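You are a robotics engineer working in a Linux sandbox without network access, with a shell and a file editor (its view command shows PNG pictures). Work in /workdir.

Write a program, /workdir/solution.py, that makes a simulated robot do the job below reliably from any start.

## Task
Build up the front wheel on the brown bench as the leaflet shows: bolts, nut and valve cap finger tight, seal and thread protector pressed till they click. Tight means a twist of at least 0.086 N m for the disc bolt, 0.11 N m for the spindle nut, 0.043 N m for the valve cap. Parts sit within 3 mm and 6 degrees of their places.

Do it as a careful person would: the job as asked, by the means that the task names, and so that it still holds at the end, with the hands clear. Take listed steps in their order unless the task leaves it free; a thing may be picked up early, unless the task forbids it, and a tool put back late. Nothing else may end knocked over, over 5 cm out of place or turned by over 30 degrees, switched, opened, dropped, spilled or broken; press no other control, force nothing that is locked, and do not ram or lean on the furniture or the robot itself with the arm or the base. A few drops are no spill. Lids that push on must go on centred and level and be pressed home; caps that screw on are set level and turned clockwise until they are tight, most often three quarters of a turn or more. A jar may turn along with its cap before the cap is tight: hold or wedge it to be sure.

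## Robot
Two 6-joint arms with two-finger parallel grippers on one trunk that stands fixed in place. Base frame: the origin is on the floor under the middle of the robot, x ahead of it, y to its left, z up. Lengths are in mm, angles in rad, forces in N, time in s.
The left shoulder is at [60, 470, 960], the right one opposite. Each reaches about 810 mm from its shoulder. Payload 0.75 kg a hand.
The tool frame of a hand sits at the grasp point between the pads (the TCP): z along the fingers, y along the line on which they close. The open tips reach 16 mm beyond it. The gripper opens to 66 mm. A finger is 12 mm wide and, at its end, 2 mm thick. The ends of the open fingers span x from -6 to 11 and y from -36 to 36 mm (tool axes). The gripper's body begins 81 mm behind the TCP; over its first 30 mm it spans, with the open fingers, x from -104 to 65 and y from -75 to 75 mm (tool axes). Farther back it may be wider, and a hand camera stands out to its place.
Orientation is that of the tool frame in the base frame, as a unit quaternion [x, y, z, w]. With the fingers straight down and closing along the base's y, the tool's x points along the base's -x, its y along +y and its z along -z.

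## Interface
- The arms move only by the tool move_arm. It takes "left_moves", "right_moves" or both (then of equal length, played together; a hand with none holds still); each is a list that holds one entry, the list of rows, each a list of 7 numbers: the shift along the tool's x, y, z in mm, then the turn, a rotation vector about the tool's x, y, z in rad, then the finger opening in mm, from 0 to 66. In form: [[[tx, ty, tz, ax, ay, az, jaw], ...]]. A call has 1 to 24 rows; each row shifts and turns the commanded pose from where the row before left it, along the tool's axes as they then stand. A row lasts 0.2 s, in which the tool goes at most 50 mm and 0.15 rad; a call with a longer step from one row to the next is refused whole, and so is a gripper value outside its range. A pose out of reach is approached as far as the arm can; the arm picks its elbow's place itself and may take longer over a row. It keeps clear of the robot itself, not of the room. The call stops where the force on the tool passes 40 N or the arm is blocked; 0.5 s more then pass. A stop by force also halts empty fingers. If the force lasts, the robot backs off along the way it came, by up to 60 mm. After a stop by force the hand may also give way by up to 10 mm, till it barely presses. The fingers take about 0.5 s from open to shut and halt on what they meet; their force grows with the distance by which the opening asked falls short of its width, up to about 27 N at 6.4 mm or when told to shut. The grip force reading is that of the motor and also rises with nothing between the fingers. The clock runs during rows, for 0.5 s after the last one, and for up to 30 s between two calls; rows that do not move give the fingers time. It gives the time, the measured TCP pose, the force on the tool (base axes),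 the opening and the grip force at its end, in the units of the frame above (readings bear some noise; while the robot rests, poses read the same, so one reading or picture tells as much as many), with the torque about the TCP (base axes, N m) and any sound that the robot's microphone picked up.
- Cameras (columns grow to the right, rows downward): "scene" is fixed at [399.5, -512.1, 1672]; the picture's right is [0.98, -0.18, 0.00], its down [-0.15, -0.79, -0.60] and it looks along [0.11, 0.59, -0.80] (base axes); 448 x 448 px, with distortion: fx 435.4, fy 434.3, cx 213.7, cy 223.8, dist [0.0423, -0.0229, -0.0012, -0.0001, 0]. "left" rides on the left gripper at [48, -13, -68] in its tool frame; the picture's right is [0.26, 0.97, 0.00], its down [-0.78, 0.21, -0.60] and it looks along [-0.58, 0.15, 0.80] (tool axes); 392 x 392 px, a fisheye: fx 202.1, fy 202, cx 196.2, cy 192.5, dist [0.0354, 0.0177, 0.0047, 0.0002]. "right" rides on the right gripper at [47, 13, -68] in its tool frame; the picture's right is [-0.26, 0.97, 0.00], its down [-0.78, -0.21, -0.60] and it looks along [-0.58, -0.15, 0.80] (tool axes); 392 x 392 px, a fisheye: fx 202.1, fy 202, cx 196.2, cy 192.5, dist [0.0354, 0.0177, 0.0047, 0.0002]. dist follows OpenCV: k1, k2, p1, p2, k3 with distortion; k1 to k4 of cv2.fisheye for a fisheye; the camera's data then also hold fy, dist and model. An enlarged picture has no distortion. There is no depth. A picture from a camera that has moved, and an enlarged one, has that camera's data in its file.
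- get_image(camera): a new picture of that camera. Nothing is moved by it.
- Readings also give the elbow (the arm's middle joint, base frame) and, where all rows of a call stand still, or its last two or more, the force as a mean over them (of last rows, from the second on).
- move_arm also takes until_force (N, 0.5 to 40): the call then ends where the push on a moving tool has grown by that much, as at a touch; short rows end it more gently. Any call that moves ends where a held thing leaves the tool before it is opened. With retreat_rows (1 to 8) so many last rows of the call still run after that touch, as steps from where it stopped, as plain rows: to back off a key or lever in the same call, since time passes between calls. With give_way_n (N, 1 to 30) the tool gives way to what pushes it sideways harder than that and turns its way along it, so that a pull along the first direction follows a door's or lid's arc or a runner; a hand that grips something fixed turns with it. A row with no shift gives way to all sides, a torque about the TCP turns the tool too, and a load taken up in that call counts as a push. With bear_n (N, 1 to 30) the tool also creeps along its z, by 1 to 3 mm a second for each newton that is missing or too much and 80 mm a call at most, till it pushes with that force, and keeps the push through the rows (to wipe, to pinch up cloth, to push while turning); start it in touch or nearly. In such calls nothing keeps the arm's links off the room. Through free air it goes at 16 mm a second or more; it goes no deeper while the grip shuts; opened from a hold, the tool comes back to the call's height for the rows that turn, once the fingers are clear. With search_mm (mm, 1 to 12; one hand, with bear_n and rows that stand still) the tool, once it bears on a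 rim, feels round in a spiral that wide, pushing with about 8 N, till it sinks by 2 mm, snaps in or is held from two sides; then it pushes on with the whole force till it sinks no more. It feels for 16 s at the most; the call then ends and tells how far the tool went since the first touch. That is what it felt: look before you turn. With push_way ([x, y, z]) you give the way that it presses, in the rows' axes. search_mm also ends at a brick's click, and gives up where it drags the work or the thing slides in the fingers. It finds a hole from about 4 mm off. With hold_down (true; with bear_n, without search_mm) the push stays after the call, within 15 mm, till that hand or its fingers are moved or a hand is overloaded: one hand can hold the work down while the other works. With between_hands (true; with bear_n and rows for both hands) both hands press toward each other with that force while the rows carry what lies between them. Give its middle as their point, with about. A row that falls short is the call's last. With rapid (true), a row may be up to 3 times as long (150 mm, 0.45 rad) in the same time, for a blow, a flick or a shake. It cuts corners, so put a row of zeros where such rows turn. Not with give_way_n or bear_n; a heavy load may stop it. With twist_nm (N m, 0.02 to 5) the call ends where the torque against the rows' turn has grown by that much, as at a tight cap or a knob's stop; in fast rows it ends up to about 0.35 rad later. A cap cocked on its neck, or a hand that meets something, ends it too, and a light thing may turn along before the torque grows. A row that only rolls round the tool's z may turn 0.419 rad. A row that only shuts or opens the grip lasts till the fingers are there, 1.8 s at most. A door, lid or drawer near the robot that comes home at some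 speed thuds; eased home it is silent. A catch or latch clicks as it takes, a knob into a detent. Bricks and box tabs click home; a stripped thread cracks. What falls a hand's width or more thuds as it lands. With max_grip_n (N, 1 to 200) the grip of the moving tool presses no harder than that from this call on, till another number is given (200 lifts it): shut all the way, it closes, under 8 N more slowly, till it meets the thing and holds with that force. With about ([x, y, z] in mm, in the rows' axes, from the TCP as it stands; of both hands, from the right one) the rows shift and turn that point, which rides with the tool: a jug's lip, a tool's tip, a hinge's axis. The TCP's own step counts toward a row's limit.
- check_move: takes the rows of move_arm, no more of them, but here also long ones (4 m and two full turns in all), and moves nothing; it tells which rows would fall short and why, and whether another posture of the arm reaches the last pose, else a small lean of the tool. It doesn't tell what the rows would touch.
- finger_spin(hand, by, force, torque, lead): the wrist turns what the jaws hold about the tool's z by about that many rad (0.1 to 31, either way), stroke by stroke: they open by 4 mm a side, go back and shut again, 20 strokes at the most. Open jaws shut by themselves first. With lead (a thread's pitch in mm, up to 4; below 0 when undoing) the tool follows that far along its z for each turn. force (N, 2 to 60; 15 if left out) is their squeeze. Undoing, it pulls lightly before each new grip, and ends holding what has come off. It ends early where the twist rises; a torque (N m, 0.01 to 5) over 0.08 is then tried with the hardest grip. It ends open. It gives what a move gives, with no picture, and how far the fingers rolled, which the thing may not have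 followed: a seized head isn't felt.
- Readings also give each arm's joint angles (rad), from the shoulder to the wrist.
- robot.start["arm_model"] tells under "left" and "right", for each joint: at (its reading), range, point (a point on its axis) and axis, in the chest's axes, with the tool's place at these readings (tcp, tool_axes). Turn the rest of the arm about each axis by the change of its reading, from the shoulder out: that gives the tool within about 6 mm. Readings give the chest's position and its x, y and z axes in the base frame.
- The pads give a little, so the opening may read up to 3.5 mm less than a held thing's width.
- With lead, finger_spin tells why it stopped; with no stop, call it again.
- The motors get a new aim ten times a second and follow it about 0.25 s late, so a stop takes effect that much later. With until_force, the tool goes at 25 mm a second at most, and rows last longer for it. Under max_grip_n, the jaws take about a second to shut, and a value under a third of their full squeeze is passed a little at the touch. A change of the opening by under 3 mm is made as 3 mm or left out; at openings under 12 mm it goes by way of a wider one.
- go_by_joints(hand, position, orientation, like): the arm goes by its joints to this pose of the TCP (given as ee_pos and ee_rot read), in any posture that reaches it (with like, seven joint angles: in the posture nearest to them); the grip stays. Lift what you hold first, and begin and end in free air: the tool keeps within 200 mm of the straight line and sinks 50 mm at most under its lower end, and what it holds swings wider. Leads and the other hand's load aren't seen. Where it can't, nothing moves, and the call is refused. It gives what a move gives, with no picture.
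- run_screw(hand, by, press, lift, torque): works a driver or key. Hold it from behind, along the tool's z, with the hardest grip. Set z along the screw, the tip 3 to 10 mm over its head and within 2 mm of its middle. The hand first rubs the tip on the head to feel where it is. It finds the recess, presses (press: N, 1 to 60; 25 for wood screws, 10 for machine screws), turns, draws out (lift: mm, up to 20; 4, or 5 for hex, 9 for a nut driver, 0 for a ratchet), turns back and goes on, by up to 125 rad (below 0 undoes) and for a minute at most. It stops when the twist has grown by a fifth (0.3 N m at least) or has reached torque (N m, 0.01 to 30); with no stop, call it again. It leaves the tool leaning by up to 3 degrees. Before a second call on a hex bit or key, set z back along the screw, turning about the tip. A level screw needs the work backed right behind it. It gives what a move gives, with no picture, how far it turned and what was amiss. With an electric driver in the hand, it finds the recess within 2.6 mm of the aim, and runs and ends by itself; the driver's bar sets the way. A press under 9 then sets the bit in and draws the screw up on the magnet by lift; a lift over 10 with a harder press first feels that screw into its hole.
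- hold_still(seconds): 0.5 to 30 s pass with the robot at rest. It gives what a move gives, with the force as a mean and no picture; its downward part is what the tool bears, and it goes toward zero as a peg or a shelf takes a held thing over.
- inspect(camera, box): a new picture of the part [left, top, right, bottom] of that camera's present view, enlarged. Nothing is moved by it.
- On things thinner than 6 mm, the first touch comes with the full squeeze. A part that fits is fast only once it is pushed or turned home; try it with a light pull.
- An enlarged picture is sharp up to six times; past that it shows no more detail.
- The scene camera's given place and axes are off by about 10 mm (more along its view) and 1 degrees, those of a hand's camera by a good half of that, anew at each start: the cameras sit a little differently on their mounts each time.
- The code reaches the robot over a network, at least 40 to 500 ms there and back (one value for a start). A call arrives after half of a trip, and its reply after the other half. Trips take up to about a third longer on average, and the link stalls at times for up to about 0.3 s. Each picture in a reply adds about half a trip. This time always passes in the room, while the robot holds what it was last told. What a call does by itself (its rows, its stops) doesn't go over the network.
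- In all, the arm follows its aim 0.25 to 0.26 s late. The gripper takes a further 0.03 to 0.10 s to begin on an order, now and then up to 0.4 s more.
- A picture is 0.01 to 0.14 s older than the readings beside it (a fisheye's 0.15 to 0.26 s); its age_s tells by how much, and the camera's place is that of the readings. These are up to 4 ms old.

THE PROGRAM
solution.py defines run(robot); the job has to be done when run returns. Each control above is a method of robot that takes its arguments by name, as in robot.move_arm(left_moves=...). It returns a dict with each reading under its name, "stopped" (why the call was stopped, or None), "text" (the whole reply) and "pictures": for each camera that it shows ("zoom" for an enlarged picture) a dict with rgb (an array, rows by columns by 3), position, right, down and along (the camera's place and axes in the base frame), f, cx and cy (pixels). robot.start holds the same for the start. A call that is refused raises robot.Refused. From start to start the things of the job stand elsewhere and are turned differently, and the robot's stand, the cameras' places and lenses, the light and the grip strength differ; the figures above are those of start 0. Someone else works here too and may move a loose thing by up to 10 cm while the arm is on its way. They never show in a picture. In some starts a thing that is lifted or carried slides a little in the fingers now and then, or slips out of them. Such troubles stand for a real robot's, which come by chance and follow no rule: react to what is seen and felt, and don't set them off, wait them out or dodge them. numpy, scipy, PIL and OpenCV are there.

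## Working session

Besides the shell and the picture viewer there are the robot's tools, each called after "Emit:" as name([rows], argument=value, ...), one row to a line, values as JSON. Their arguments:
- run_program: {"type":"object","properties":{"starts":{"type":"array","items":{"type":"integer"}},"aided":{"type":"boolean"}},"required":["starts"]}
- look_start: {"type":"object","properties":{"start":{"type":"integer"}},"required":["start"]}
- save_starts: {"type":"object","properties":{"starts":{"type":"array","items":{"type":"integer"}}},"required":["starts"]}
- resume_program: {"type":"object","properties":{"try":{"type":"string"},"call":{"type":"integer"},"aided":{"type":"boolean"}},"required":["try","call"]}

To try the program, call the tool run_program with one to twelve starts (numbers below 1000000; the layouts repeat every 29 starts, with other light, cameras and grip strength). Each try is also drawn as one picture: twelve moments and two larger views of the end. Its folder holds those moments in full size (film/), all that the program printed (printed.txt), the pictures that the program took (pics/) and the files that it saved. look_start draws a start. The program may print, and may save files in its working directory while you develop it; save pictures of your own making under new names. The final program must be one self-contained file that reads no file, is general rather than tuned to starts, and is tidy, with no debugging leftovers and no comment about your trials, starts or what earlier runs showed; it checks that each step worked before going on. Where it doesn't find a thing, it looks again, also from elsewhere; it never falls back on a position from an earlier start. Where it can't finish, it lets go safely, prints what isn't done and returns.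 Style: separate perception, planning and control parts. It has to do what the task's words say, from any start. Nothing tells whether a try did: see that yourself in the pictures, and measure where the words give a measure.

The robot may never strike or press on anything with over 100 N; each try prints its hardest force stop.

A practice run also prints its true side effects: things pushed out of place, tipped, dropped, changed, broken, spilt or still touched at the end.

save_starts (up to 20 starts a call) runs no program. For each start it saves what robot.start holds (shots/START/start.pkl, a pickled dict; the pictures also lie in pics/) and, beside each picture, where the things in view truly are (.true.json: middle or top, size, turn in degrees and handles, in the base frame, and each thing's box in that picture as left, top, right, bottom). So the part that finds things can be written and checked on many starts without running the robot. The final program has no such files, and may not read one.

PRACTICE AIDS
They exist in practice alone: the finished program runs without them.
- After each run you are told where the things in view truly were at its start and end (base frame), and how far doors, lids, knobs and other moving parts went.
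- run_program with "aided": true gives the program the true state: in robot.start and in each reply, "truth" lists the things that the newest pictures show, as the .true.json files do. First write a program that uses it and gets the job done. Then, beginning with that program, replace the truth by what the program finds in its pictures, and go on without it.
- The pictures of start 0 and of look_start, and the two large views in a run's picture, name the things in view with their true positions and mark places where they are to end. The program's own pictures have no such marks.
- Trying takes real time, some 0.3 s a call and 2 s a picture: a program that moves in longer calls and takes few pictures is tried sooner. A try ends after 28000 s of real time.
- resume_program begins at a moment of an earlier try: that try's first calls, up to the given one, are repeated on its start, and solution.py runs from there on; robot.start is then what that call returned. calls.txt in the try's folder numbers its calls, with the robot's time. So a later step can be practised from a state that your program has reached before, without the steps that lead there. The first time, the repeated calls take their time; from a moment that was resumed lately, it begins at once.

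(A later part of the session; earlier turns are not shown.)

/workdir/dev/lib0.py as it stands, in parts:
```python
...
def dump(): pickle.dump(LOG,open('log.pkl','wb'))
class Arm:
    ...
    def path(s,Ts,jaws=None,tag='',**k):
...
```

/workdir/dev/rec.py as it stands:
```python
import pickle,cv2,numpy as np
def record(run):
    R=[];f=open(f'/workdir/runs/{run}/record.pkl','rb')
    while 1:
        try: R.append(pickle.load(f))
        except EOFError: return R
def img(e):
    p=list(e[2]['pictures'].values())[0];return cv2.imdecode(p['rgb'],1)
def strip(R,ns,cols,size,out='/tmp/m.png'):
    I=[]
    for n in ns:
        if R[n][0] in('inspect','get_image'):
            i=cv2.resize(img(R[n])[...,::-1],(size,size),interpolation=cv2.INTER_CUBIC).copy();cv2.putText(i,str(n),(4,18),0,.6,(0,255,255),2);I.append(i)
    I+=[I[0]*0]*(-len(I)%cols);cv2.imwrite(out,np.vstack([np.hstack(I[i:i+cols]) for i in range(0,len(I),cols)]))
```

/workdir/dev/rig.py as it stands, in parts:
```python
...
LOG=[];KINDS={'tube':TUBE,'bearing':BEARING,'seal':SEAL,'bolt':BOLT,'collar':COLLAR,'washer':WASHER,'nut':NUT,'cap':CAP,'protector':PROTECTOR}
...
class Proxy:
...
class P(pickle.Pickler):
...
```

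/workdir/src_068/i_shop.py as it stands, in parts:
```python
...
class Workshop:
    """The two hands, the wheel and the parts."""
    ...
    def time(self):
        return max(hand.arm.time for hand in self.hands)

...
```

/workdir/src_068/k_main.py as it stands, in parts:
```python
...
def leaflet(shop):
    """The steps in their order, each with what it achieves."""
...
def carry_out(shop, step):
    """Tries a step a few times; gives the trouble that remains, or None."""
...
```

View /tmp/b.png

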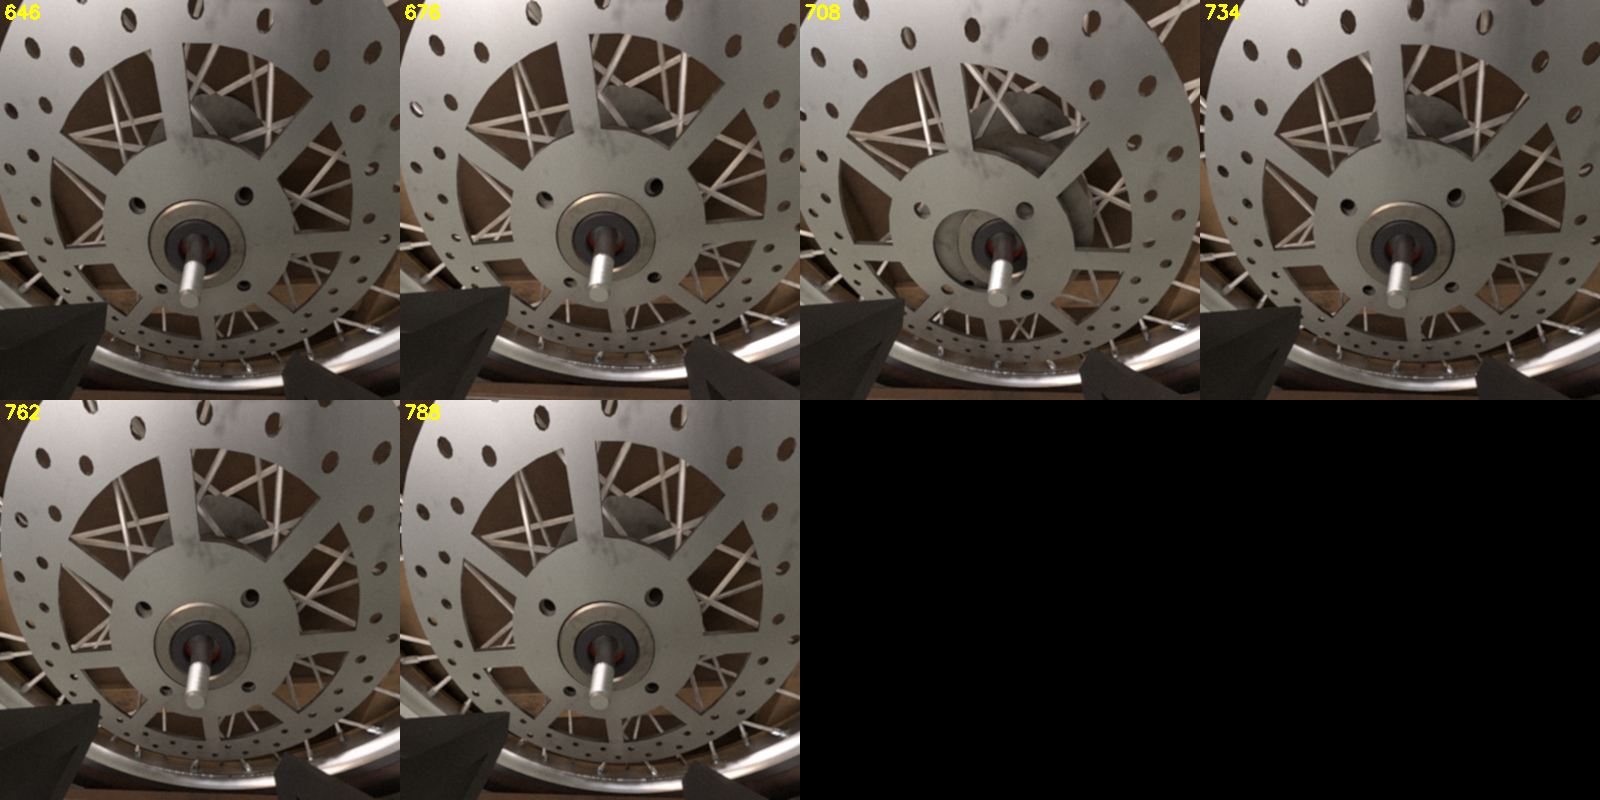

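View /tmp/c.png

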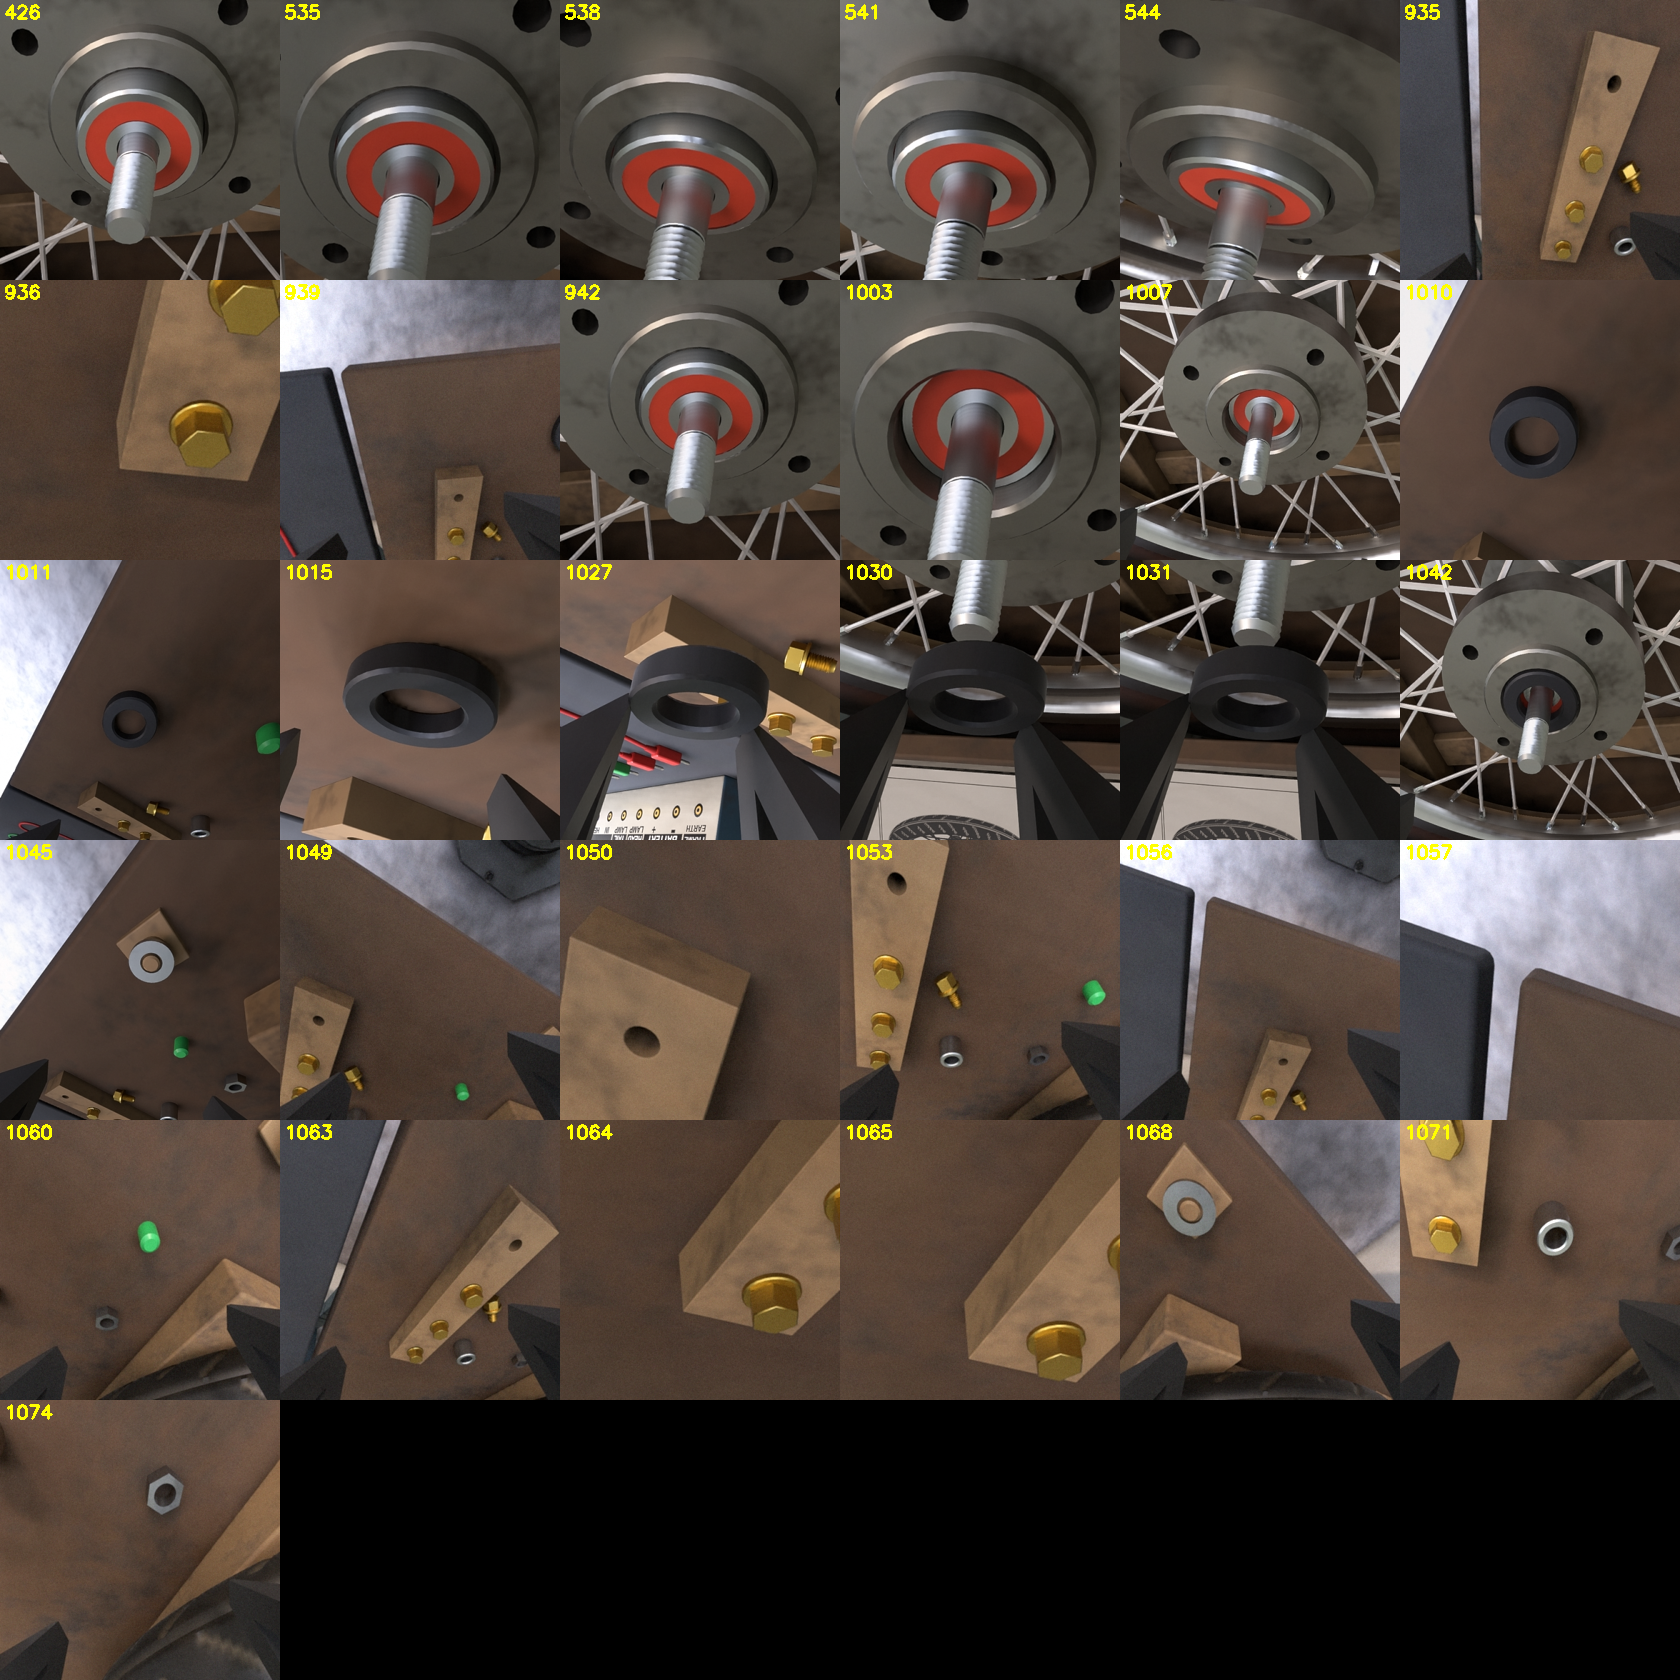

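```bash
cd /workdir/dev; cat > replay.py <<'EOF'
from rig import *
from rec import record,img
run_name,last=sys.argv[1],int(sys.argv[2]);saves=list(map(int,sys.argv[3:]))+[last]
R=record(run_name);os.chdir('/workdir/runs/'+run_name);os.path.exists('said0.txt') or os.rename('said.txt','said0.txt')
class Stop(BaseException): pass
class Rep:
    class Refused(Exception): pass
    start=R[0][2];n=0;worst=0
    def __getattr__(s,name):
        def call(**k):
            if Rep.n in saves: P(open(f'state_{Rep.n}.pkl','wb')).dump(Rep.shop)
            if Rep.n>=last: raise Stop
            Rep.n+=1;nm,a,r=R[Rep.n]
            if nm!=name: print('diverged',Rep.n);raise Stop
            if a!=k: Rep.worst+=1
            if isinstance(r,str): raise s.Refused(r)
            return {**r,'pictures':{c:{**p,'rgb':cv2.imdecode(p['rgb'],1)} for c,p in r['pictures'].items()}}
        return call
try:
    Rep.shop=shop=Workshop(Proxy(Rep()))
    for n,f in leaflet(shop):
        if carry_out(shop,f): break
except Stop: pass
pickle.dump(LOG,open('log.pkl','wb'));print(run_name,Rep.n,'differing',Rep.worst,round(time.process_time()))
EOF
echo 99 > maxtrouble; cat mv.py; (python3 replay.py 068_start131 1325 646 762 > /tmp/r1.txt 2>&1 &) ; (python3 replay.py 068_start130 1048 1047 > /tmp/r2.txt 2>&1 &)
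cd ..; grep -H -A2 "left the tool" runs/06[3-8]*/said*.txt | cut -c6-125 | grep -v "^$"; grep -h "took dust\|hold dust" runs/06[4-8]*/said*.txt | awk '{printf "%s%s ", substr($3,1,1),$6; if ($7=="None") printf "None "}'; echo; grep -B8 -A22 -m1 "TROUBLE" runs/068_start136/said.txt | cut -c1-110; grep -B2 -A3 "TROUBLE" runs/068_start128/said.txt runs/068_start129/said.txt runs/068_start139/said.txt -h | grep -v wheel| cut -c1-120
```

```text
# mv.py RUN a b [thing]: the moves between two calls, toe from the hub
from rig import *
run=sys.argv[1] if sys.argv[1]!='last' else os.path.basename(sorted(glob.glob('/workdir/runs/*'))[-1]);a,b=map(int,sys.argv[2:4])
hub=state('*_start'+run.split('start')[1]).room.hub*[1,1,0];np.set_printoptions(precision=1);last=None
for e in load(run):
    if a<=e['n']<=b and e['kind']=='move' and 'tool' in e and e['name']!='hold_still' and not('approach' in e['where'] or 'settle' in e['where'] and e['name']=='move_arm' and not os.environ.get('ALL')):
        h=e['h'];print(e['n'],e['where'][-16:],apply(e['tool'],TOE)-hub,'g',apply(e['goal'],TOE)-hub,'y%d l%d'%(yaw_of(e['tool'])/DEG,lean_of(e['tool'])/DEG),e['r'][h+'_gripper_width'],np.round(e['r'][h+'_wrist_force']),(e['r']['stopped'] or '')[:50],e['r'].get('heard') or '')
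    elif a<=e['n']<=b and e['kind']=='pic' and sys.argv[4:] and e.get('truth'):
        t=[(list(np.round(np.array(t[0])-hub)),t[1],t[2]) for t in tr(sys.argv[4],e['truth']) if t[0][2]>780 or sys.argv[5:]]
        if t!=last: print(e['n'],str(t).replace('np.float64',''))
        last=t
063_start59/said.txt:[478 715s] >> carry_out/fit_nut/screw/turn stopped in row 7 (left hand): the held thing left the to
063_start59/said.txt-[479 716s]   end 14.50 [1.69 0.95 5.91] -15.59 [-0.1 -0.2 -1.6]
063_start59/said.txt-[481 719s] grip 18.20 [ 0.63 -0.01  0.44]
063_start59/said.txt:[482 721s] >> carry_out/fit_nut/screw/turn stopped in row 7 (left hand): the held thing left the to
063_start59/said.txt-[483 722s]   end 14.50 [2.66 0.78 5.63] -15.61 [-1.   0.4 -2.9]
063_start59/said.txt-[485 725s] grip 18.00 [0.11 0.01 0.82]
063_start59/said.txt:[486 727s] >> carry_out/fit_nut/screw/turn stopped in row 5 (left hand): the held thing left the to
063_start59/said.txt-[487 728s]   end 13.20 [1.44 0.28 6.1 ] -3.90 [ 0.9 -0.9 -2.2]
063_start59/said.txt-[491 732s] height spindle nut 886.60 [ -0.45  -0.73 887.21] -30.80 0.89 1.00 [(887.0, -61.0)]
063_start59/said.txt:[496 739s] >> carry_out/fit_nut/screw/turn stopped in row 7 (left hand): the held thing left the to
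063_start59/said.txt-[497 740s]   end 15.00 [2.02 0.99 5.8 ] -17.57 [-0.6 -0.6 -2.7]
063_start59/said.txt-[499 743s] grip 18.20 [ 0.64 -0.09  0.04]
063_start59/said.txt:[500 745s] >> carry_out/fit_nut/screw/turn stopped in row 7 (left hand): the held thing left the to
063_start59/said.txt-[501 746s]   end 14.50 [2.27 1.08 5.63] -15.16 [-3.2  2.  -2.9]
063_start59/said.txt-[503 749s] grip 18.20 [ 0.28 -0.15 -0.74]
063_start59/said.txt:[504 751s] >> carry_out/fit_nut/screw/turn stopped in row 7 (left hand): the held thing left the to
063_start59/said.txt-[505 752s]   end 15.50 [2.78 0.97 5.7 ] -21.14 [ 0.  -0.3 -2.4]
063_start59/said.txt-[509 757s] height spindle nut 886.67 [ -0.33  -0.25 886.91] -30.78 0.88 1.00 [(887.0, -61.0)]
063_start62/said.txt:[138 228s] >> carry_out/fit/bring/set_down/dropping stopped in row 17 (left hand): the held thing l
063_start62/said.txt-[142 232s] DROP 200 0.00 stopped in row 17 (left hand):
063_start62/said.txt-[142 232s] TROUBLE the brake disc isn't in the fingers @check_grip<carry<dropping<set_down
063_start66/said.txt:[331 568s] >> carry_out/fit_nut/screw/turn stopped in row 7 (left hand): the held thing left the to
063_start66/said.txt-[332 569s]   end 15.00 [2.48 1.03 5.62] -9.91 [ 1.9 -0.4 -1.2]
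063_start66/said.txt-[334 572s] grip 18.20 [-0.09  0.08 -0.57]
063_start66/said.txt:[335 575s] >> carry_out/fit_nut/screw/turn stopped in row 7 (left hand): the held thing left the to
063_start66/said.txt-[336 576s]   end 15.30 [2.2  1.29 5.22] -12.14 [ 2.5 -1.5 -2.5]
063_start66/said.txt-[338 579s] grip 18.20 [ 0.12 -0.17 -0.04]
063_start66/said.txt:[339 582s] >> carry_out/fit_nut/screw/turn stopped in row 6 (left hand): the held thing left the to
063_start66/said.txt-[340 582s]   end 15.30 [2.76 1.54 5.91] -8.36 [-2.6  2.3 -3.5]
063_start66/said.txt-[344 587s] height spindle nut 886.08 [ -0.53  -0.63 886.67] -25.67 0.84 1.00 [(887.0, -176.0)]
063_start66/said.txt:[347 593s] >> carry_out/fit_nut/screw/turn stopped in row 7 (left hand): the held thing left the to
063_start66/said.txt-[348 594s]   end 15.30 [2.37 1.45 5.22] -9.80 [-1.4  0.4 -2.1]
063_start66/said.txt-[350 597s] grip 18.20 [ 1.23  0.8  -0.04]
063_start66/said.txt:[351 599s] >> carry_out/fit_nut/screw/turn stopped in row 6 (left hand): the held thing left the to
063_start66/said.txt-[352 600s]   end 15.30 [1.87 1.04 5.43] -8.11 [ 2.6 -1.5 -0.9]
063_start66/said.txt-[354 604s] grip 18.20 [0.44 0.38 0.36]
063_start66/said.txt:[355 606s] >> carry_out/fit_nut/screw/turn stopped in row 6 (left hand): the held thing left the to
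063_start66/said.txt-[356 607s]   end 15.30 [1.33 1.66 5.4 ] -8.58 [-0.8  0.  -2.7]
063_start66/said.txt-[360 612s] height spindle nut 886.30 [ -0.63  -0.28 886.73] -25.63 0.82 1.00 [(887.0, -176.0)]
063_start71/said.txt:[109 169s] >> carry_out/fit/bring/set_down/dropping stopped in row 1 (left hand): the held thing le
063_start71/said.txt-[113 173s] DROP 300 0.00 stopped in row 1 (left hand): 
063_start71/said.txt-[113 173s] TROUBLE the brake disc isn't in the fingers @check_grip<carry<dropping<set_down
063_start71/said.txt:[151 234s] >> carry_out/fit/bring/set_down/dropping stopped in row 19 (left hand): the held thing l
063_start71/said.txt-[155 239s] DROP 70 0.00 stopped in row 19 (left hand):
063_start71/said.txt-[155 239s] TROUBLE the brake disc isn't in the fingers @check_grip<carry<dropping<set_down
063_start75/said.txt:[144 235s] >> carry_out/fit/bring/set_down/dropping stopped in row 23 (left hand): the held thing l
063_start75/said.txt-[148 242s] DROP 90 0.00 stopped in row 23 (left hand):
063_start75/said.txt-[148 242s] TROUBLE the brake disc isn't in the fingers @check_grip<carry<dropping<set_down
063_start75/said.txt:[244 415s] >> ry_out/fit/bring/set_down/dropping/carry stopped in row 17 (left hand): the held thin
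063_start75/said.txt-[245 416s] TROUBLE the brake disc isn't in the fingers @check_grip<carry<dropping<set_down
063_start75/said.txt-[265 443s] fallen? [661.4  549.36 808.85] 36.75 0.80 0.94
063_start79/said.txt:[407 626s] >> carry_out/fit_nut/screw/turn stopped in row 13 (left hand): the held thing left the t
063_start79/said.txt-[408 627s]   end 13.60 [ 1.8  -2.95  5.18] -53.64 [-1.2  0.3 -1. ]
063_start79/said.txt-[410 632s] grip 18.30 [-0.31 -0.22  0.05]
063_start79/said.txt:[411 634s] >> carry_out/fit_nut/screw/turn stopped in row 5 (left hand): the held thing left the to
063_start79/said.txt-[412 635s]   end 13.60 [2.51 1.4  5.36] 3.81 [-0.3  1.6 -1. ]
063_start79/said.txt-[414 638s] grip 18.30 [-1.03 -0.8   0.24]
063_start79/said.txt:[415 640s] >> carry_out/fit_nut/screw/turn stopped in row 7 (left hand): the held thing left the to
063_start79/said.txt-[416 641s]   end 13.60 [2.02 0.99 5.26] -9.74 [ 0.8  0.9 -1.3]
063_start79/said.txt-[420 646s] height spindle nut 886.24 [ -0.31  -0.4  886.5 ] -21.28 0.84 1.00 [(887.0, -171.0)]
063_start79/said.txt:[423 653s] >> carry_out/fit_nut/screw/turn stopped in row 15 (left hand): the held thing left the t
063_start79/said.txt-[424 654s]   end 14.90 [ 2.38 -1.01  5.53] -68.08 [-2.2  0.  -3.1]
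063_start79/said.txt-[426 659s] grip 18.30 [-0.63 -0.5   0.25]
063_start79/said.txt:[427 661s] >> carry_out/fit_nut/screw/turn stopped in row 7 (left hand): the held thing left the to
063_start79/said.txt-[428 662s]   end 13.60 [2.13 0.97 5.39] -9.94 [ 1.5 -0.8 -3.3]
063_start79/said.txt-[430 665s] grip 18.30 [-0.73 -0.3  -0.15]
063_start79/said.txt:[431 668s] >> carry_out/fit_nut/screw/turn stopped in row 7 (left hand): the held thing left the to
063_start79/said.txt-[432 669s]   end 13.60 [1.73 0.91 5.26] -9.92 [ 1.2 -0.3 -2. ]
063_start79/said.txt-[436 674s] height spindle nut 886.25 [ -0.51  -0.45 886.66] -20.96 0.86 1.00 [(887.0, -171.0)]
064_start104/said.txt:[445 498s] >> t_seal/bring/fetch/fetch/ferry/take/grip stopped in row 1 (right hand): the held thi
064_start104/said.txt-[446 499s] took dust seal 28.50
064_start104/said.txt-[456 510s] hold dust seal 28.50 [-0.29  0.05 -0.1  -0.03 -0.88 -1.23]
064_start104/said.txt:[481 543s] >> out/fit_seal/bring/fetch/fetch/take/grip stopped in row 1 (left hand): the held thin
064_start104/said.txt-[482 543s] took dust seal 27.70
064_start104/said.txt-[483 546s] TROUBLE the dust seal isn't in the fingers @check_grip<take<fetch<fetch
064_start104/said.txt:[620 700s] >> out/fit_seal/bring/fetch/fetch/take/grip stopped in row 1 (left hand): the held thin
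064_start104/said.txt:[621 701s] >> it_seal/bring/fetch/fetch/take/grip/rest stopped (left hand): the held thing left th
064_start104/said.txt-[621 701s] took dust seal 30.00
064_start104/said.txt:[622 703s] >> arry_out/fit_seal/bring/fetch/fetch/take stopped in row 4 (left hand): the held thin
064_start104/said.txt-[625 705s] TROUBLE the dust seal isn't in the fingers @check_grip<take<fetch<fetch
064_start104/said.txt-[637 721s] wheel [-0.4   0.28  0.  ] 0.01 0.96
064_start104/said.txt:[695 782s] >> out/fit_seal/bring/fetch/fetch/take/grip stopped in row 1 (left hand): the held thin
064_start104/said.txt-[696 783s] took dust seal 29.60
064_start104/said.txt-[699 787s] fetched dust seal 39.62
064_start104/said.txt:[2576 3751s] >> carry_out/fit_nut/screw/turn stopped in row 10 (left hand): the held thing left th
064_start104/said.txt-[2577 3752s]   end 15.20 [-0.89 -0.19  5.78] -57.08 [ 3.6 -0.7 -0.9]
064_start104/said.txt-[2585 3761s] grip 20.50 [ 0.39 -0.36 -0.44]
064_start106/said.txt:[470 613s] >> out/fit_seal/bring/fetch/fetch/take/grip stopped in row 1 (left hand): the held thin
064_start106/said.txt:[471 614s] >> it_seal/bring/fetch/fetch/take/grip/rest stopped (left hand): the held thing left th
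064_start106/said.txt-[471 614s] took dust seal 30.40
064_start106/said.txt-[472 617s] fetched dust seal 14.81
064_start106/said.txt:[1848 3186s] >> carry_out/fit_nut/screw/turn stopped in row 14 (left hand): the held thing left th
064_start106/said.txt-[1849 3186s]   end 14.80 [ 2.48 -2.08  5.22] -56.90 [ 6.1  0.2 -0.3]
064_start106/said.txt-[1851 3192s] grip 18.20 [0.39 0.64 0.6 ]
064_start106/said.txt:[1852 3194s] >> carry_out/fit_nut/screw/turn stopped in row 5 (left hand): the held thing left the
064_start106/said.txt-[1853 3194s]   end 15.60 [0.92 0.65 5.02] 7.48 [ 2.  -0.1 -1.8]
064_start106/said.txt-[1855 3198s] grip 18.20 [0.11 0.24 0.41]
064_start106/said.txt:[1856 3200s] >> carry_out/fit_nut/screw/turn stopped in row 5 (left hand): the held thing left the
064_start106/said.txt-[1857 3201s]   end 15.60 [0.27 1.16 5.02] 8.06 [-4.9  2.1 -1.6]
064_start106/said.txt-[1861 3205s] height spindle nut 886.60 [ -0.29  -0.22 886.88] -18.82 0.76 1.00 [(887.0, -109.0)]
064_start106/said.txt:[1866 3212s] >> carry_out/fit_nut/screw/turn stopped in row 7 (left hand): the held thing left the
064_start106/said.txt-[1867 3213s]   end 14.40 [1.08 0.91 5.06] -5.83 [-0.3 -0.2 -2.4]
064_start106/said.txt-[1869 3217s] grip 18.20 [ 0.54  0.41 -0.52]
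064_start106/said.txt:[1870 3219s] >> carry_out/fit_nut/screw/turn stopped in row 7 (left hand): the held thing left the
064_start106/said.txt-[1871 3220s]   end 14.40 [1.66 1.51 5.02] -3.63 [ 0.6 -0.1 -2.6]
064_start106/said.txt-[1873 3223s] grip 18.20 [ 0.29  0.41 -0.  ]
064_start106/said.txt:[1874 3225s] >> carry_out/fit_nut/screw/turn stopped in row 5 (left hand): the held thing left the
064_start106/said.txt-[1875 3226s]   end 15.20 [1.   1.84 5.01] 7.23 [-2.9  2.6 -3.1]
064_start106/said.txt-[1879 3230s] height spindle nut 886.43 [ -0.43  -0.56 887.02] -18.81 0.73 1.00 [(887.0, -109.0)]
064_start108/said.txt:[464 613s] >> out/fit_seal/bring/fetch/fetch/take/grip stopped in row 1 (left hand): the held thin
064_start108/said.txt-[465 614s] took dust seal 30.60
064_start108/said.txt-[466 617s] fetched dust seal 4.50
064_start108/said.txt:[1189 1757s] >> carry_out/fit_bolt/screw/turn stopped in row 16 (left hand): the held thing left t
064_start108/said.txt-[1190 1758s]   end 4.30 [ -7.62 -10.16  -1.47] -134.43 [-6.7  1.7 -2.8]
064_start108/said.txt-[1190 1758s] TROUBLE the disc bolt has levered the hand aside @turn<screw<fit_bolt
064_start108/said.txt:[1214 1807s] >> carry_out/fit_bolt/screw/turn stopped in row 16 (left hand): the held thing left t
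064_start108/said.txt-[1215 1808s]   end 3.20 [ -7.78 -10.09  -0.2 ] -130.84 [-12.7   4.3  -3.7]
064_start108/said.txt-[1215 1808s] TROUBLE the disc bolt has levered the hand aside @turn<screw<fit_bolt
064_start108/said.txt:[1879 3037s] >> carry_out/fit_nut/screw/turn stopped in row 5 (left hand): the held thing left the
064_start108/said.txt-[1880 3038s]   end 15.10 [1.87 2.1  4.92] 6.53 [-2.   2.1 -2.3]
064_start108/said.txt-[1882 3041s] grip 18.00 [-0.14  0.06  0.56]
064_start108/said.txt:[1883 3043s] >> carry_out/fit_nut/screw/turn stopped in row 5 (left hand): the held thing left the
064_start108/said.txt-[1884 3044s]   end 15.50 [2.13 2.17 5.09] 5.56 [-0.3  0.4 -1.9]
064_start108/said.txt-[1888 3049s] height spindle nut 886.54 [ -0.23  -0.53 886.95] -20.77 0.88 1.00 [(887.0, 129.0)]
064_start108/said.txt:[1891 3054s] >> carry_out/fit_nut/screw/turn stopped in row 8 (left hand): the held thing left the
064_start108/said.txt-[1892 3055s]   end 14.80 [2.3  1.04 4.91] -15.47 [-2.6  0.8 -3.3]
064_start108/said.txt-[1894 3059s] grip 18.00 [-0.38 -0.1  -0.15]
064_start108/said.txt:[1895 3062s] >> carry_out/fit_nut/screw/turn stopped in row 7 (left hand): the held thing left the
064_start108/said.txt-[1896 3063s]   end 14.80 [1.37 0.41 4.99] -8.15 [-0.4  0.6 -2.1]
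064_start108/said.txt-[1898 3066s] grip 18.00 [-0.79 -0.33  0.56]
064_start108/said.txt:[1899 3068s] >> carry_out/fit_nut/screw/turn stopped in row 5 (left hand): the held thing left the
064_start108/said.txt-[1900 3069s]   end 13.30 [2.87 1.22 5.5 ] 5.81 [-1.7  0.6 -2.7]
064_start108/said.txt-[1904 3074s] height spindle nut 886.57 [ -0.23  -0.55 887.  ] -20.77 0.91 1.00 [(887.0, 129.0)]
064_start109/said.txt:[509 710s] >> t_seal/bring/fetch/fetch/ferry/take/grip stopped in row 1 (right hand): the held thi
064_start109/said.txt-[510 712s] took dust seal 30.40
064_start109/said.txt-[517 722s] hold dust seal 30.40 [ 0.2  -0.16  0.    0.17 -1.23  0.4 ]
064_start109/said.txt:[547 763s] >> out/fit_seal/bring/fetch/fetch/take/grip stopped in row 1 (left hand): the held thin
064_start109/said.txt:[548 764s] >> it_seal/bring/fetch/fetch/take/grip/rest stopped (left hand): the held thing left th
064_start109/said.txt-[548 764s] took dust seal 25.30
064_start109/said.txt-[551 768s] TROUBLE the dust seal isn't in the fingers @check_grip<take<fetch<fetch
064_start109/said.txt:[626 857s] >> out/fit_seal/bring/fetch/fetch/take/grip stopped in row 1 (left hand): the held thin
064_start109/said.txt:[627 859s] >> it_seal/bring/fetch/fetch/take/grip/rest stopped (left hand): the held thing left th
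064_start109/said.txt-[627 859s] took dust seal 30.20
064_start109/said.txt-[628 862s] fetched dust seal 19.77
064_start109/said.txt:[2073 3254s] >> carry_out/fit_nut/screw/turn stopped in row 5 (left hand): the held thing left the
< truncated lines 157-688 >
...commanded pose is 
068_start135/said.txt-[1994 3272s]   end 13.40 [1.39 0.33 5.36] -8.12 [ 5.4 -0.2 -0.7]
068_start135/said.txt-[1996 3275s] grip 18.20 [0.91 0.49 0.05]
068_start135/said.txt:[1997 3277s] >> stopped in row 6 (left hand): the held thing left the tool; the commanded pose is 
068_start135/said.txt-[1998 3278s]   end 13.40 [1.87 0.07 5.29] -1.12 [ 5.8 -2.6  0. ]
068_start135/said.txt-[2002 3282s] height spindle nut 885.84 [ -0.24  -1.17 886.61] -19.23 0.80 1.00
068_start135/said.txt:[2005 3288s] >> stopped in row 7 (left hand): the held thing left the tool; the commanded pose is 
068_start135/said.txt-[2006 3288s]   end 13.40 [1.33 0.23 5.23] -4.08 [ 4.  -1.8 -1.1]
068_start135/said.txt-[2010 3294s] grip 18.20 [ 0.44 -0.16 -0.15]
068_start135/said.txt:[2011 3296s] >> stopped in row 7 (left hand): the held thing left the tool; the commanded pose is 
068_start135/said.txt-[2012 3297s]   end 13.40 [ 2.15 -0.83  5.22] -5.85 [-0.2  0.1 -2. ]
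068_start135/said.txt-[2014 3300s] grip 18.20 [-0.18 -0.94 -0.55]
068_start135/said.txt:[2015 3302s] >> stopped in row 7 (left hand): the held thing left the tool; the commanded pose is 
068_start135/said.txt-[2016 3303s]   end 15.00 [1.31 1.   5.09] -6.64 [ 4.1 -2.  -0.7]
068_start135/said.txt-[2020 3308s] height spindle nut 886.06 [ -0.41  -1.17 886.92] -19.32 0.79 1.00
068_start136/said.txt:[424 472s] >> stopped in row 1 (left hand): the held thing left the tool; the commanded pose is no
068_start136/said.txt-[425 472s] took dust seal 28.70
068_start136/said.txt-[428 476s] fetched dust seal 29.59
068_start136/said.txt:[2055 3228s] >> stopped in row 14 (left hand): the held thing left the tool; the commanded pose is
068_start136/said.txt-[2056 3229s]   end 14.80 [ 2.5  -0.94  5.43] -64.32 [-3.9  0.4 -3.1]
068_start136/said.txt-[2058 3234s] grip 18.10 [-0.47 -0.64  0.44]
068_start136/said.txt:[2059 3236s] >> stopped in row 5 (left hand): the held thing left the tool; the commanded pose is 
068_start136/said.txt-[2060 3237s]   end 15.30 [1.52 1.22 5.26] 4.24 [ 0.   0.5 -1.7]
068_start136/said.txt-[2062 3241s] grip 18.10 [-0.54 -0.58  0.35]
068_start136/said.txt:[2063 3243s] >> stopped in row 5 (left hand): the held thing left the tool; the commanded pose is 
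068_start136/said.txt-[2064 3244s]   end 15.40 [1.4  1.87 5.34] 4.25 [-1.8  1.5 -2.5]
068_start136/said.txt-[2068 3249s] height spindle nut 886.55 [ -0.18  -0.55 886.95] -22.30 0.80 1.00
068_start136/said.txt:[2071 3254s] >> stopped in row 8 (left hand): the held thing left the tool; the commanded pose is 
068_start136/said.txt-[2072 3255s]   end 15.40 [1.64 1.73 5.26] -16.51 [-4.7  2.5 -2.6]
068_start136/said.txt-[2074 3260s] grip 18.10 [-0.75 -0.25  0.03]
068_start136/said.txt:[2075 3261s] >> stopped in row 5 (left hand): the held thing left the tool; the commanded pose is 
068_start136/said.txt-[2076 3262s]   end 14.60 [1.44 1.83 5.57] 4.71 [-0.6  0.5 -2.5]
068_start136/said.txt-[2078 3265s] grip 18.10 [-0.68 -0.5   0.53]
068_start136/said.txt:[2079 3267s] >> stopped in row 5 (left hand): the held thing left the tool; the commanded pose is 
068_start136/said.txt-[2080 3268s]   end 14.60 [1.21 1.81 5.25] 4.39 [ 1.4 -1.2 -0.7]
068_start136/said.txt-[2084 3272s] height spindle nut 886.54 [ -0.35  -0.46 886.99] -22.36 0.83 1.00
068_start137/said.txt:[319 378s] >> stopped in row 6 (left hand): the held thing left the tool; the commanded pose is no
068_start137/said.txt-[320 379s] TROUBLE the distance tube isn't in the fingers
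068_start137/said.txt-[363 429s] found again distance tube [293.86  63.57 770.  ] False
068_start137/said.txt:[416 508s] >> stopped in row 11 (right hand): the held thing left the tool; the commanded pose is 
068_start137/said.txt-[417 509s] TROUBLE the ball bearing isn't in the fingers
068_start137/said.txt-[428 525s] wheel [-0.23  0.01  0.  ] -0.00 0.93
068_start137/said.txt:[483 599s] >> stopped in row 8 (right hand): the held thing left the tool; the commanded pose is n
068_start137/said.txt-[484 600s] TROUBLE the ball bearing isn't in the fingers
068_start137/said.txt-[496 619s] wheel [-0.32  0.05  0.  ] -0.00 0.92
068_start137/said.txt:[1501 2232s] >> stopped in row 16 (left hand): the held thing left the tool; the commanded pose is
068_start137/said.txt-[1502 2233s]   end 3.50 [  1.86 -10.54   2.35] -77.22 [ 7.2 -3.1 -0.4]
068_start137/said.txt-[1504 2238s] grip 11.20 [-0.67 -0.5  -0.69]
068_start137/said.txt:[1939 3011s] >> stopped in row 7 (left hand): the held thing left the tool; the commanded pose is 
068_start137/said.txt-[1940 3012s]   end 13.60 [1.7  1.1  4.97] -8.88 [ 0.   1.  -1.8]
068_start137/said.txt-[1942 3016s] grip 18.50 [ 0.22 -0.01 -0.62]
068_start137/said.txt:[1943 3018s] >> stopped in row 7 (left hand): the held thing left the tool; the commanded pose is 
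068_start137/said.txt-[1944 3019s]   end 13.60 [1.89 0.93 5.16] -6.82 [-1.1 -1.  -1.6]
068_start137/said.txt-[1946 3022s] grip 18.50 [ 0.31  0.16 -0.3 ]
068_start137/said.txt:[1947 3024s] >> stopped in row 7 (left hand): the held thing left the tool; the commanded pose is 
068_start137/said.txt-[1948 3026s]   end 13.60 [1.42 0.91 5.08] -7.85 [-0.6  0.3 -2.6]
068_start137/said.txt-[1952 3030s] height spindle nut 886.15 [ -0.2   -0.52 886.58] -21.39 0.76 1.00
068_start137/said.txt:[1957 3037s] >> stopped in row 7 (left hand): the held thing left the tool; the commanded pose is 
068_start137/said.txt-[1958 3038s]   end 13.60 [0.85 1.21 5.29] -6.74 [-0.6 -0.8 -1.1]
068_start137/said.txt-[1960 3041s] grip 18.50 [ 0.03 -0.23 -0.81]
068_start137/said.txt:[1961 3044s] >> stopped in row 7 (left hand): the held thing left the tool; the commanded pose is 
068_start137/said.txt-[1962 3045s]   end 13.30 [1.57 0.8  5.22] -11.74 [ 0.9  0.8 -1.5]
068_start137/said.txt-[1964 3048s] grip 18.50 [-0.06 -0.43 -0.71]
068_start137/said.txt:[1965 3051s] >> stopped in row 7 (left hand): the held thing left the tool; the commanded pose is 
068_start137/said.txt-[1966 3052s]   end 13.60 [1.08 1.   4.9 ] -11.56 [ 1.   0.2 -1.1]
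068_start137/said.txt-[1970 3056s] height spindle nut 886.15 [ -0.32  -0.48 886.58] -21.26 0.77 1.00
068_start139/said.txt:[1710 2674s] >> stopped in row 12 (left hand): the held thing left the tool; the commanded pose is
068_start139/said.txt-[1711 2675s]   end 3.10 [ -3.77 -10.94   0.2 ] -109.62 [-3.6  1.8 -2.2]
068_start139/said.txt-[1715 2682s] height disc bolt 854.46 [  1.23  -0.2  852.6 ] -9.70 1.00 1.00
068_start139/said.txt:[2337 3963s] >> stopped in row 7 (left hand): the held thing left the tool; the commanded pose is 
068_start139/said.txt-[2338 3964s]   end 13.60 [1.57 1.03 5.1 ] -14.14 [-5.5  1.9 -3.5]
068_start139/said.txt-[2342 3971s] grip 18.20 [ 0.66  0.6  -0.03]
068_start139/said.txt:[2343 3973s] >> stopped in row 7 (left hand): the held thing left the tool; the commanded pose is 
068_start139/said.txt-[2344 3974s]   end 13.30 [1.62 0.72 4.93] -10.65 [ 0.  -1.7 -0.1]
068_start139/said.txt-[2346 3978s] grip 18.20 [0.27 0.16 0.1 ]
068_start139/said.txt:[2347 3980s] >> stopped in row 7 (left hand): the held thing left the tool; the commanded pose is 
068_start139/said.txt-[2348 3981s]   end 13.30 [0.95 0.94 5.  ] -14.54 [-5.4  2.7 -2.8]
068_start139/said.txt-[2352 3987s] height spindle nut 886.56 [ -0.42  -0.18 886.85] -25.53 0.71 1.00
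068_start139/said.txt:[2355 3993s] >> stopped in row 7 (left hand): the held thing left the tool; the commanded pose is 
068_start139/said.txt-[2356 3994s]   end 14.70 [1.82 1.38 5.09] -16.09 [-5.1  3.6 -3.6]
068_start139/said.txt-[2358 3998s] grip 18.20 [ 0.37  0.36 -0.21]
068_start139/said.txt:[2359 4001s] >> stopped in row 7 (left hand): the held thing left the tool; the commanded pose is 
068_start139/said.txt-[2360 4002s]   end 13.60 [1.95 0.95 5.01] -12.67 [-6.2  3.2 -2.9]
068_start139/said.txt-[2362 4006s] grip 18.20 [ 0.67  0.38 -0.23]
068_start139/said.txt:[2363 4008s] >> stopped in row 7 (left hand): the held thing left the tool; the commanded pose is 
068_start139/said.txt-[2364 4009s]   end 13.30 [0.94 1.02 5.36] -12.05 [ 0.1  0.5 -0.4]
068_start139/said.txt-[2368 4015s] height spindle nut 886.67 [ -0.43  -0.3  887.04] -25.71 0.73 1.00
068_start150/said.txt:[432 546s] >> stopped in row 1 (left hand): the held thing left the tool; the commanded pose is no
068_start150/said.txt-[433 547s] took dust seal 28.50
068_start150/said.txt-[436 551s] fetched dust seal 14.34
068_start150/said.txt:[1778 3025s] >> stopped in row 7 (left hand): the held thing left the tool; the commanded pose is 
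068_start150/said.txt-[1779 3026s]   end 14.60 [1.99 1.79 5.22] -5.20 [ 2.5 -0.7 -2.4]
068_start150/said.txt-[1781 3030s] grip 18.00 [0.11 0.76 0.99]
068_start150/said.txt:[1782 3032s] >> stopped in row 5 (left hand): the held thing left the tool; the commanded pose is 
068_start150/said.txt-[1783 3032s]   end 15.50 [1.45 2.65 5.19] 9.41 [-0.7  0.7 -3.3]
068_start150/said.txt-[1785 3035s] grip 18.00 [-0.05  1.02  0.59]
068_start150/said.txt:[1786 3037s] >> stopped in row 5 (left hand): the held thing left the tool; the commanded pose is 
068_start150/said.txt-[1787 3038s]   end 14.60 [1.96 0.87 5.45] 9.30 [ 2.5 -0.6 -1.4]
068_start150/said.txt-[1791 3043s] height spindle nut 886.60 [ -0.74   0.12 886.85] -18.42 0.89 1.00
068_start150/said.txt:[1794 3048s] >> stopped in row 7 (left hand): the held thing left the tool; the commanded pose is 
068_start150/said.txt-[1795 3049s]   end 14.60 [2.55 1.77 5.08] -7.26 [-1.1 -0.1 -2.6]
068_start150/said.txt-[1797 3053s] grip 18.00 [-0.26  0.97  0.63]
068_start150/said.txt:[1798 3055s] >> stopped in row 5 (left hand): the held thing left the tool; the commanded pose is 
068_start150/said.txt-[1799 3056s]   end 14.60 [1.6  1.45 5.1 ] 7.93 [ 1.2  0.3 -1.5]
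068_start150/said.txt-[1801 3059s] grip 18.00 [-0.74  0.44  0.41]
068_start150/said.txt:[1802 3061s] >> stopped in row 5 (left hand): the held thing left the tool; the commanded pose is 
068_start150/said.txt-[1803 3062s]   end 15.20 [0.23 2.56 5.11] 8.24 [-4.4  2.6 -1.9]
068_start150/said.txt-[1807 3067s] height spindle nut 886.48 [ -0.59  -0.02 886.75] -18.40 0.88 1.00
t28.50 h28.50 t27.70 t30.00 t29.60 h29.60 h34.60 t30.40 h30.00 h35.00 t30.60 h30.60 h35.30 t30.40 h30.40 t25.30 t30.20 h30.20 h35.60 t29.90 h29.90 t31.10 h30.40 h35.80 t29.80 h30.50 t27.20 h30.20 h34.50 t29.60 h29.90 t29.60 h29.60 h34.70 t29.90 h29.90 t30.60 h30.60 h35.60 t30.50 h30.50 h35.20 t30.70 h30.70 t30.70 h30.70 h34.70 None t30.40 h30.40 h34.40 t27.40 h30.60 t28.80 h28.80 h35.00 t28.10 h30.00 t28.50 h28.50 h35.10 t30.40 h30.40 h34.90 t30.30 h30.30 h35.00 t30.00 h29.90 h34.90 t30.80 h30.40 h35.50 t30.60 h30.60 t30.60 h30.30 h35.70 t30.50 h30.50 t30.50 h30.00 h34.80 t29.20 h30.00 h35.50 t30.80 h30.80 h35.30 t30.00 h30.00 t30.40 h30.40 h35.50 t29.60 h29.60 h34.80 t28.80 h30.10 h34.70 t30.10 h30.10 t28.40 h28.40 h35.30 t30.40 h30.40 t30.60 h30.60 h34.90 t30.40 h30.40 t30.40 h30.60 h35.00 t28.30 t30.20 h30.20 t30.60 h30.60 h35.40 t30.60 h30.60 t30.60 h30.60 h35.80 t30.60 h30.60 h35.40 t28.70 h28.70 h34.90 t30.80 h30.80 h35.00 t30.40 h30.40 h35.30 t28.50 h28.50 h35.30 
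[766 1124s]   end 10.80 [-0.98  1.14 -0.35] -48.75 [-21.9   8.2   3.4]
[768 1133s] grip 35.60 [ 0.31 -0.92  0.55]
[769 1135s]   end 11.10 [-1.07  0.92 -0.56] -48.54 [-22.5   7.    2. ]
[771 1144s] grip 35.40 [ 0.49 -0.92  0.  ]
[772 1146s]   end 11.20 [-0.81  0.78 -0.78] -47.87 [-21.2   7.    3.3]
[774 1154s] grip 35.60 [ 1.4  -0.84  1.49]
[775 1157s] >> stopped in row 7 (left hand): the arm was blocked (hand on something outside); the command 
[776 1158s]   end 5.00 [15.17 19.44  1.79] -30.20 [ 7.7 -2.9  0.3]
[776 1158s] TROUBLE the disc bolt has levered the hand aside
[796 1180s] stroke 40.00 -0.35 -48.35 [-27.83  28.17  -3.51]
[800 1186s] height disc bolt 859.33 [  0.92   0.55 858.66] -16.50 0.23 1.00
[821 1206s] unsettled [ 5.82  2.71 20.13]
[822 1207s] missed 29.80 [ 8.11  8.56 18.92]
[843 1225s] unsettled [ 3.83  7.78 -2.54]
[844 1231s] grip 40.00 [ 4.28 11.9  -2.47]
[845 1233s]   end 11.10 [ 2.63 14.2  -2.62] -47.65 [-23.1   9.9   3.3]
[866 1252s] unsettled [ 3.14  8.03 -0.52]
[867 1257s] grip 39.80 [ 4.29 12.04 -1.45]
[868 1259s]   end 11.10 [ 2.49 14.28 -2.24] -47.49 [-23.2  10.8   2.5]
[889 1278s] unsettled [3.46 8.21 0.18]
[890 1283s] grip 39.90 [ 4.72 11.99 -0.62]
[891 1285s]   end 11.10 [ 2.87 13.9  -2.06] -47.75 [-23.6  10.2   3.5]
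[912 1304s] unsettled [ 4.27  8.06 -0.2 ]
[913 1310s] grip 39.60 [ 5.52 11.93 -1.02]
[914 1312s]   end 11.10 [ 2.9  14.1  -2.13] -47.56 [-24.6  10.1   2.6]
[935 1330s] unsettled [ 3.55  8.23 -0.52]
[936 1336s] grip 39.80 [ 4.09 12.07 -1.15]
[937 1338s]   end 11.10 [ 2.56 14.39 -2.47] -47.64 [-25.2  10.6   3.8]
[958 1357s] unsettled [ 3.17  8.19 -0.11]
[959 1363s] grip 39.90 [ 4.51 11.87 -0.83]
[960 1365s]   end 11.10 [ 2.71 14.3  -2.23] -47.69 [-23.3  10.1   3.8]
[340 443s] height distance tube 788.81 [ -1.27   0.69 792.14] 0.00 0.95 0.82
[352 462s] TROUBLE the ball bearing isn't where it was
[382 504s] lying? short collar [ 448.65 -295.35  750.5 ] 0.63 1.00
[391 512s] lying? thread protector [463.55 -96.59 749.6 ] 0.41 1.00
--
[1649 2779s] hold disc bolt 10.80 [-2.    0.06 -0.28  0.11  3.92 -0.35]
[1653 2785s] put disc bolt [ 0.92  1.72 -0.33]
[1659 2798s] TROUBLE the disc bolt isn't where it was
[1680 2831s] TROUBLE the disc bolt isn't where it was
[1701 2863s] TROUBLE the disc bolt isn't where it was
[1735 2909s] took disc bolt 10.80
--
[392 528s] hold ball bearing 35.10 [-1.42 -0.39 -0.51  0.05 -0.58 -0.  ]
[396 532s] put ball bearing [ 1.09  0.23 -0.25]
[408 553s] TROUBLE the ball bearing isn't where it was
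[431 583s] lying? thread protector [332.41 -59.92 749.6 ] 0.41 1.00
[455 620s] found again ball bearing [334.21 -60.44 746.  ] False
--
[2029 3461s] hold spindle nut 20.90 None
[2035 3468s] put spindle nut [-0.78 -0.61  0.07]
[2041 3474s] TROUBLE no free way to the spindle nut
[2070 3519s] took spindle nut 18.00
--
[762 1079s] height distance tube 788.66 [ -1.37   0.21 791.77] 0.00 0.97 0.82
[777 1104s] TROUBLE the ball bearing isn't where it was
[827 1174s] lying? valve cap [274.99  57.88 746.  ] 0.53 1.00
[832 1181s] found again ball bearing [ 267.11 -108.99  746.  ] False
--
[1035 1510s] plan (158, -1, 15, 0, 15, 4, 1.2, 1.14)
[1044 1526s] take [0.06 0.16 0.31]
[1049 1543s] TROUBLE the brake disc isn't in the fingers
[1075 1578s] disc [  7.55 -13.08   3.75   5.46   3.22  -1.04]
[1100 1609s] spindle [-0.33 -0.23 -0.  ] 0.82 [-1.16 -0.01 -0.07]
[1100 1609s] disc [-0.88  0.24 -0.    0.18  0.05  0.27]
--
[2375 4025s] valve [ 0.12 -0.1  -0.  ]
[2375 4025s] TROUBLE the valve cap isn't to be seen
[2491 4236s] lying? valve cap [275.06  57.46 746.  ] 0.50 1.00
[2523 4276s] found again valve cap [274.45  55.34 746.  ] True
--
[2530 4288s] relay valve cap left 5.26
[2543 4314s] took valve cap 10.80
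[2560 4351s] TROUBLE the valve cap isn't where it was
[2579 4377s] lying? valve cap [ 298.91 -112.98  746.  ] 0.54 1.00
[2585 4384s] lying? valve cap [ 296.41 -108.47  746.  ] 0.54 1.00
```

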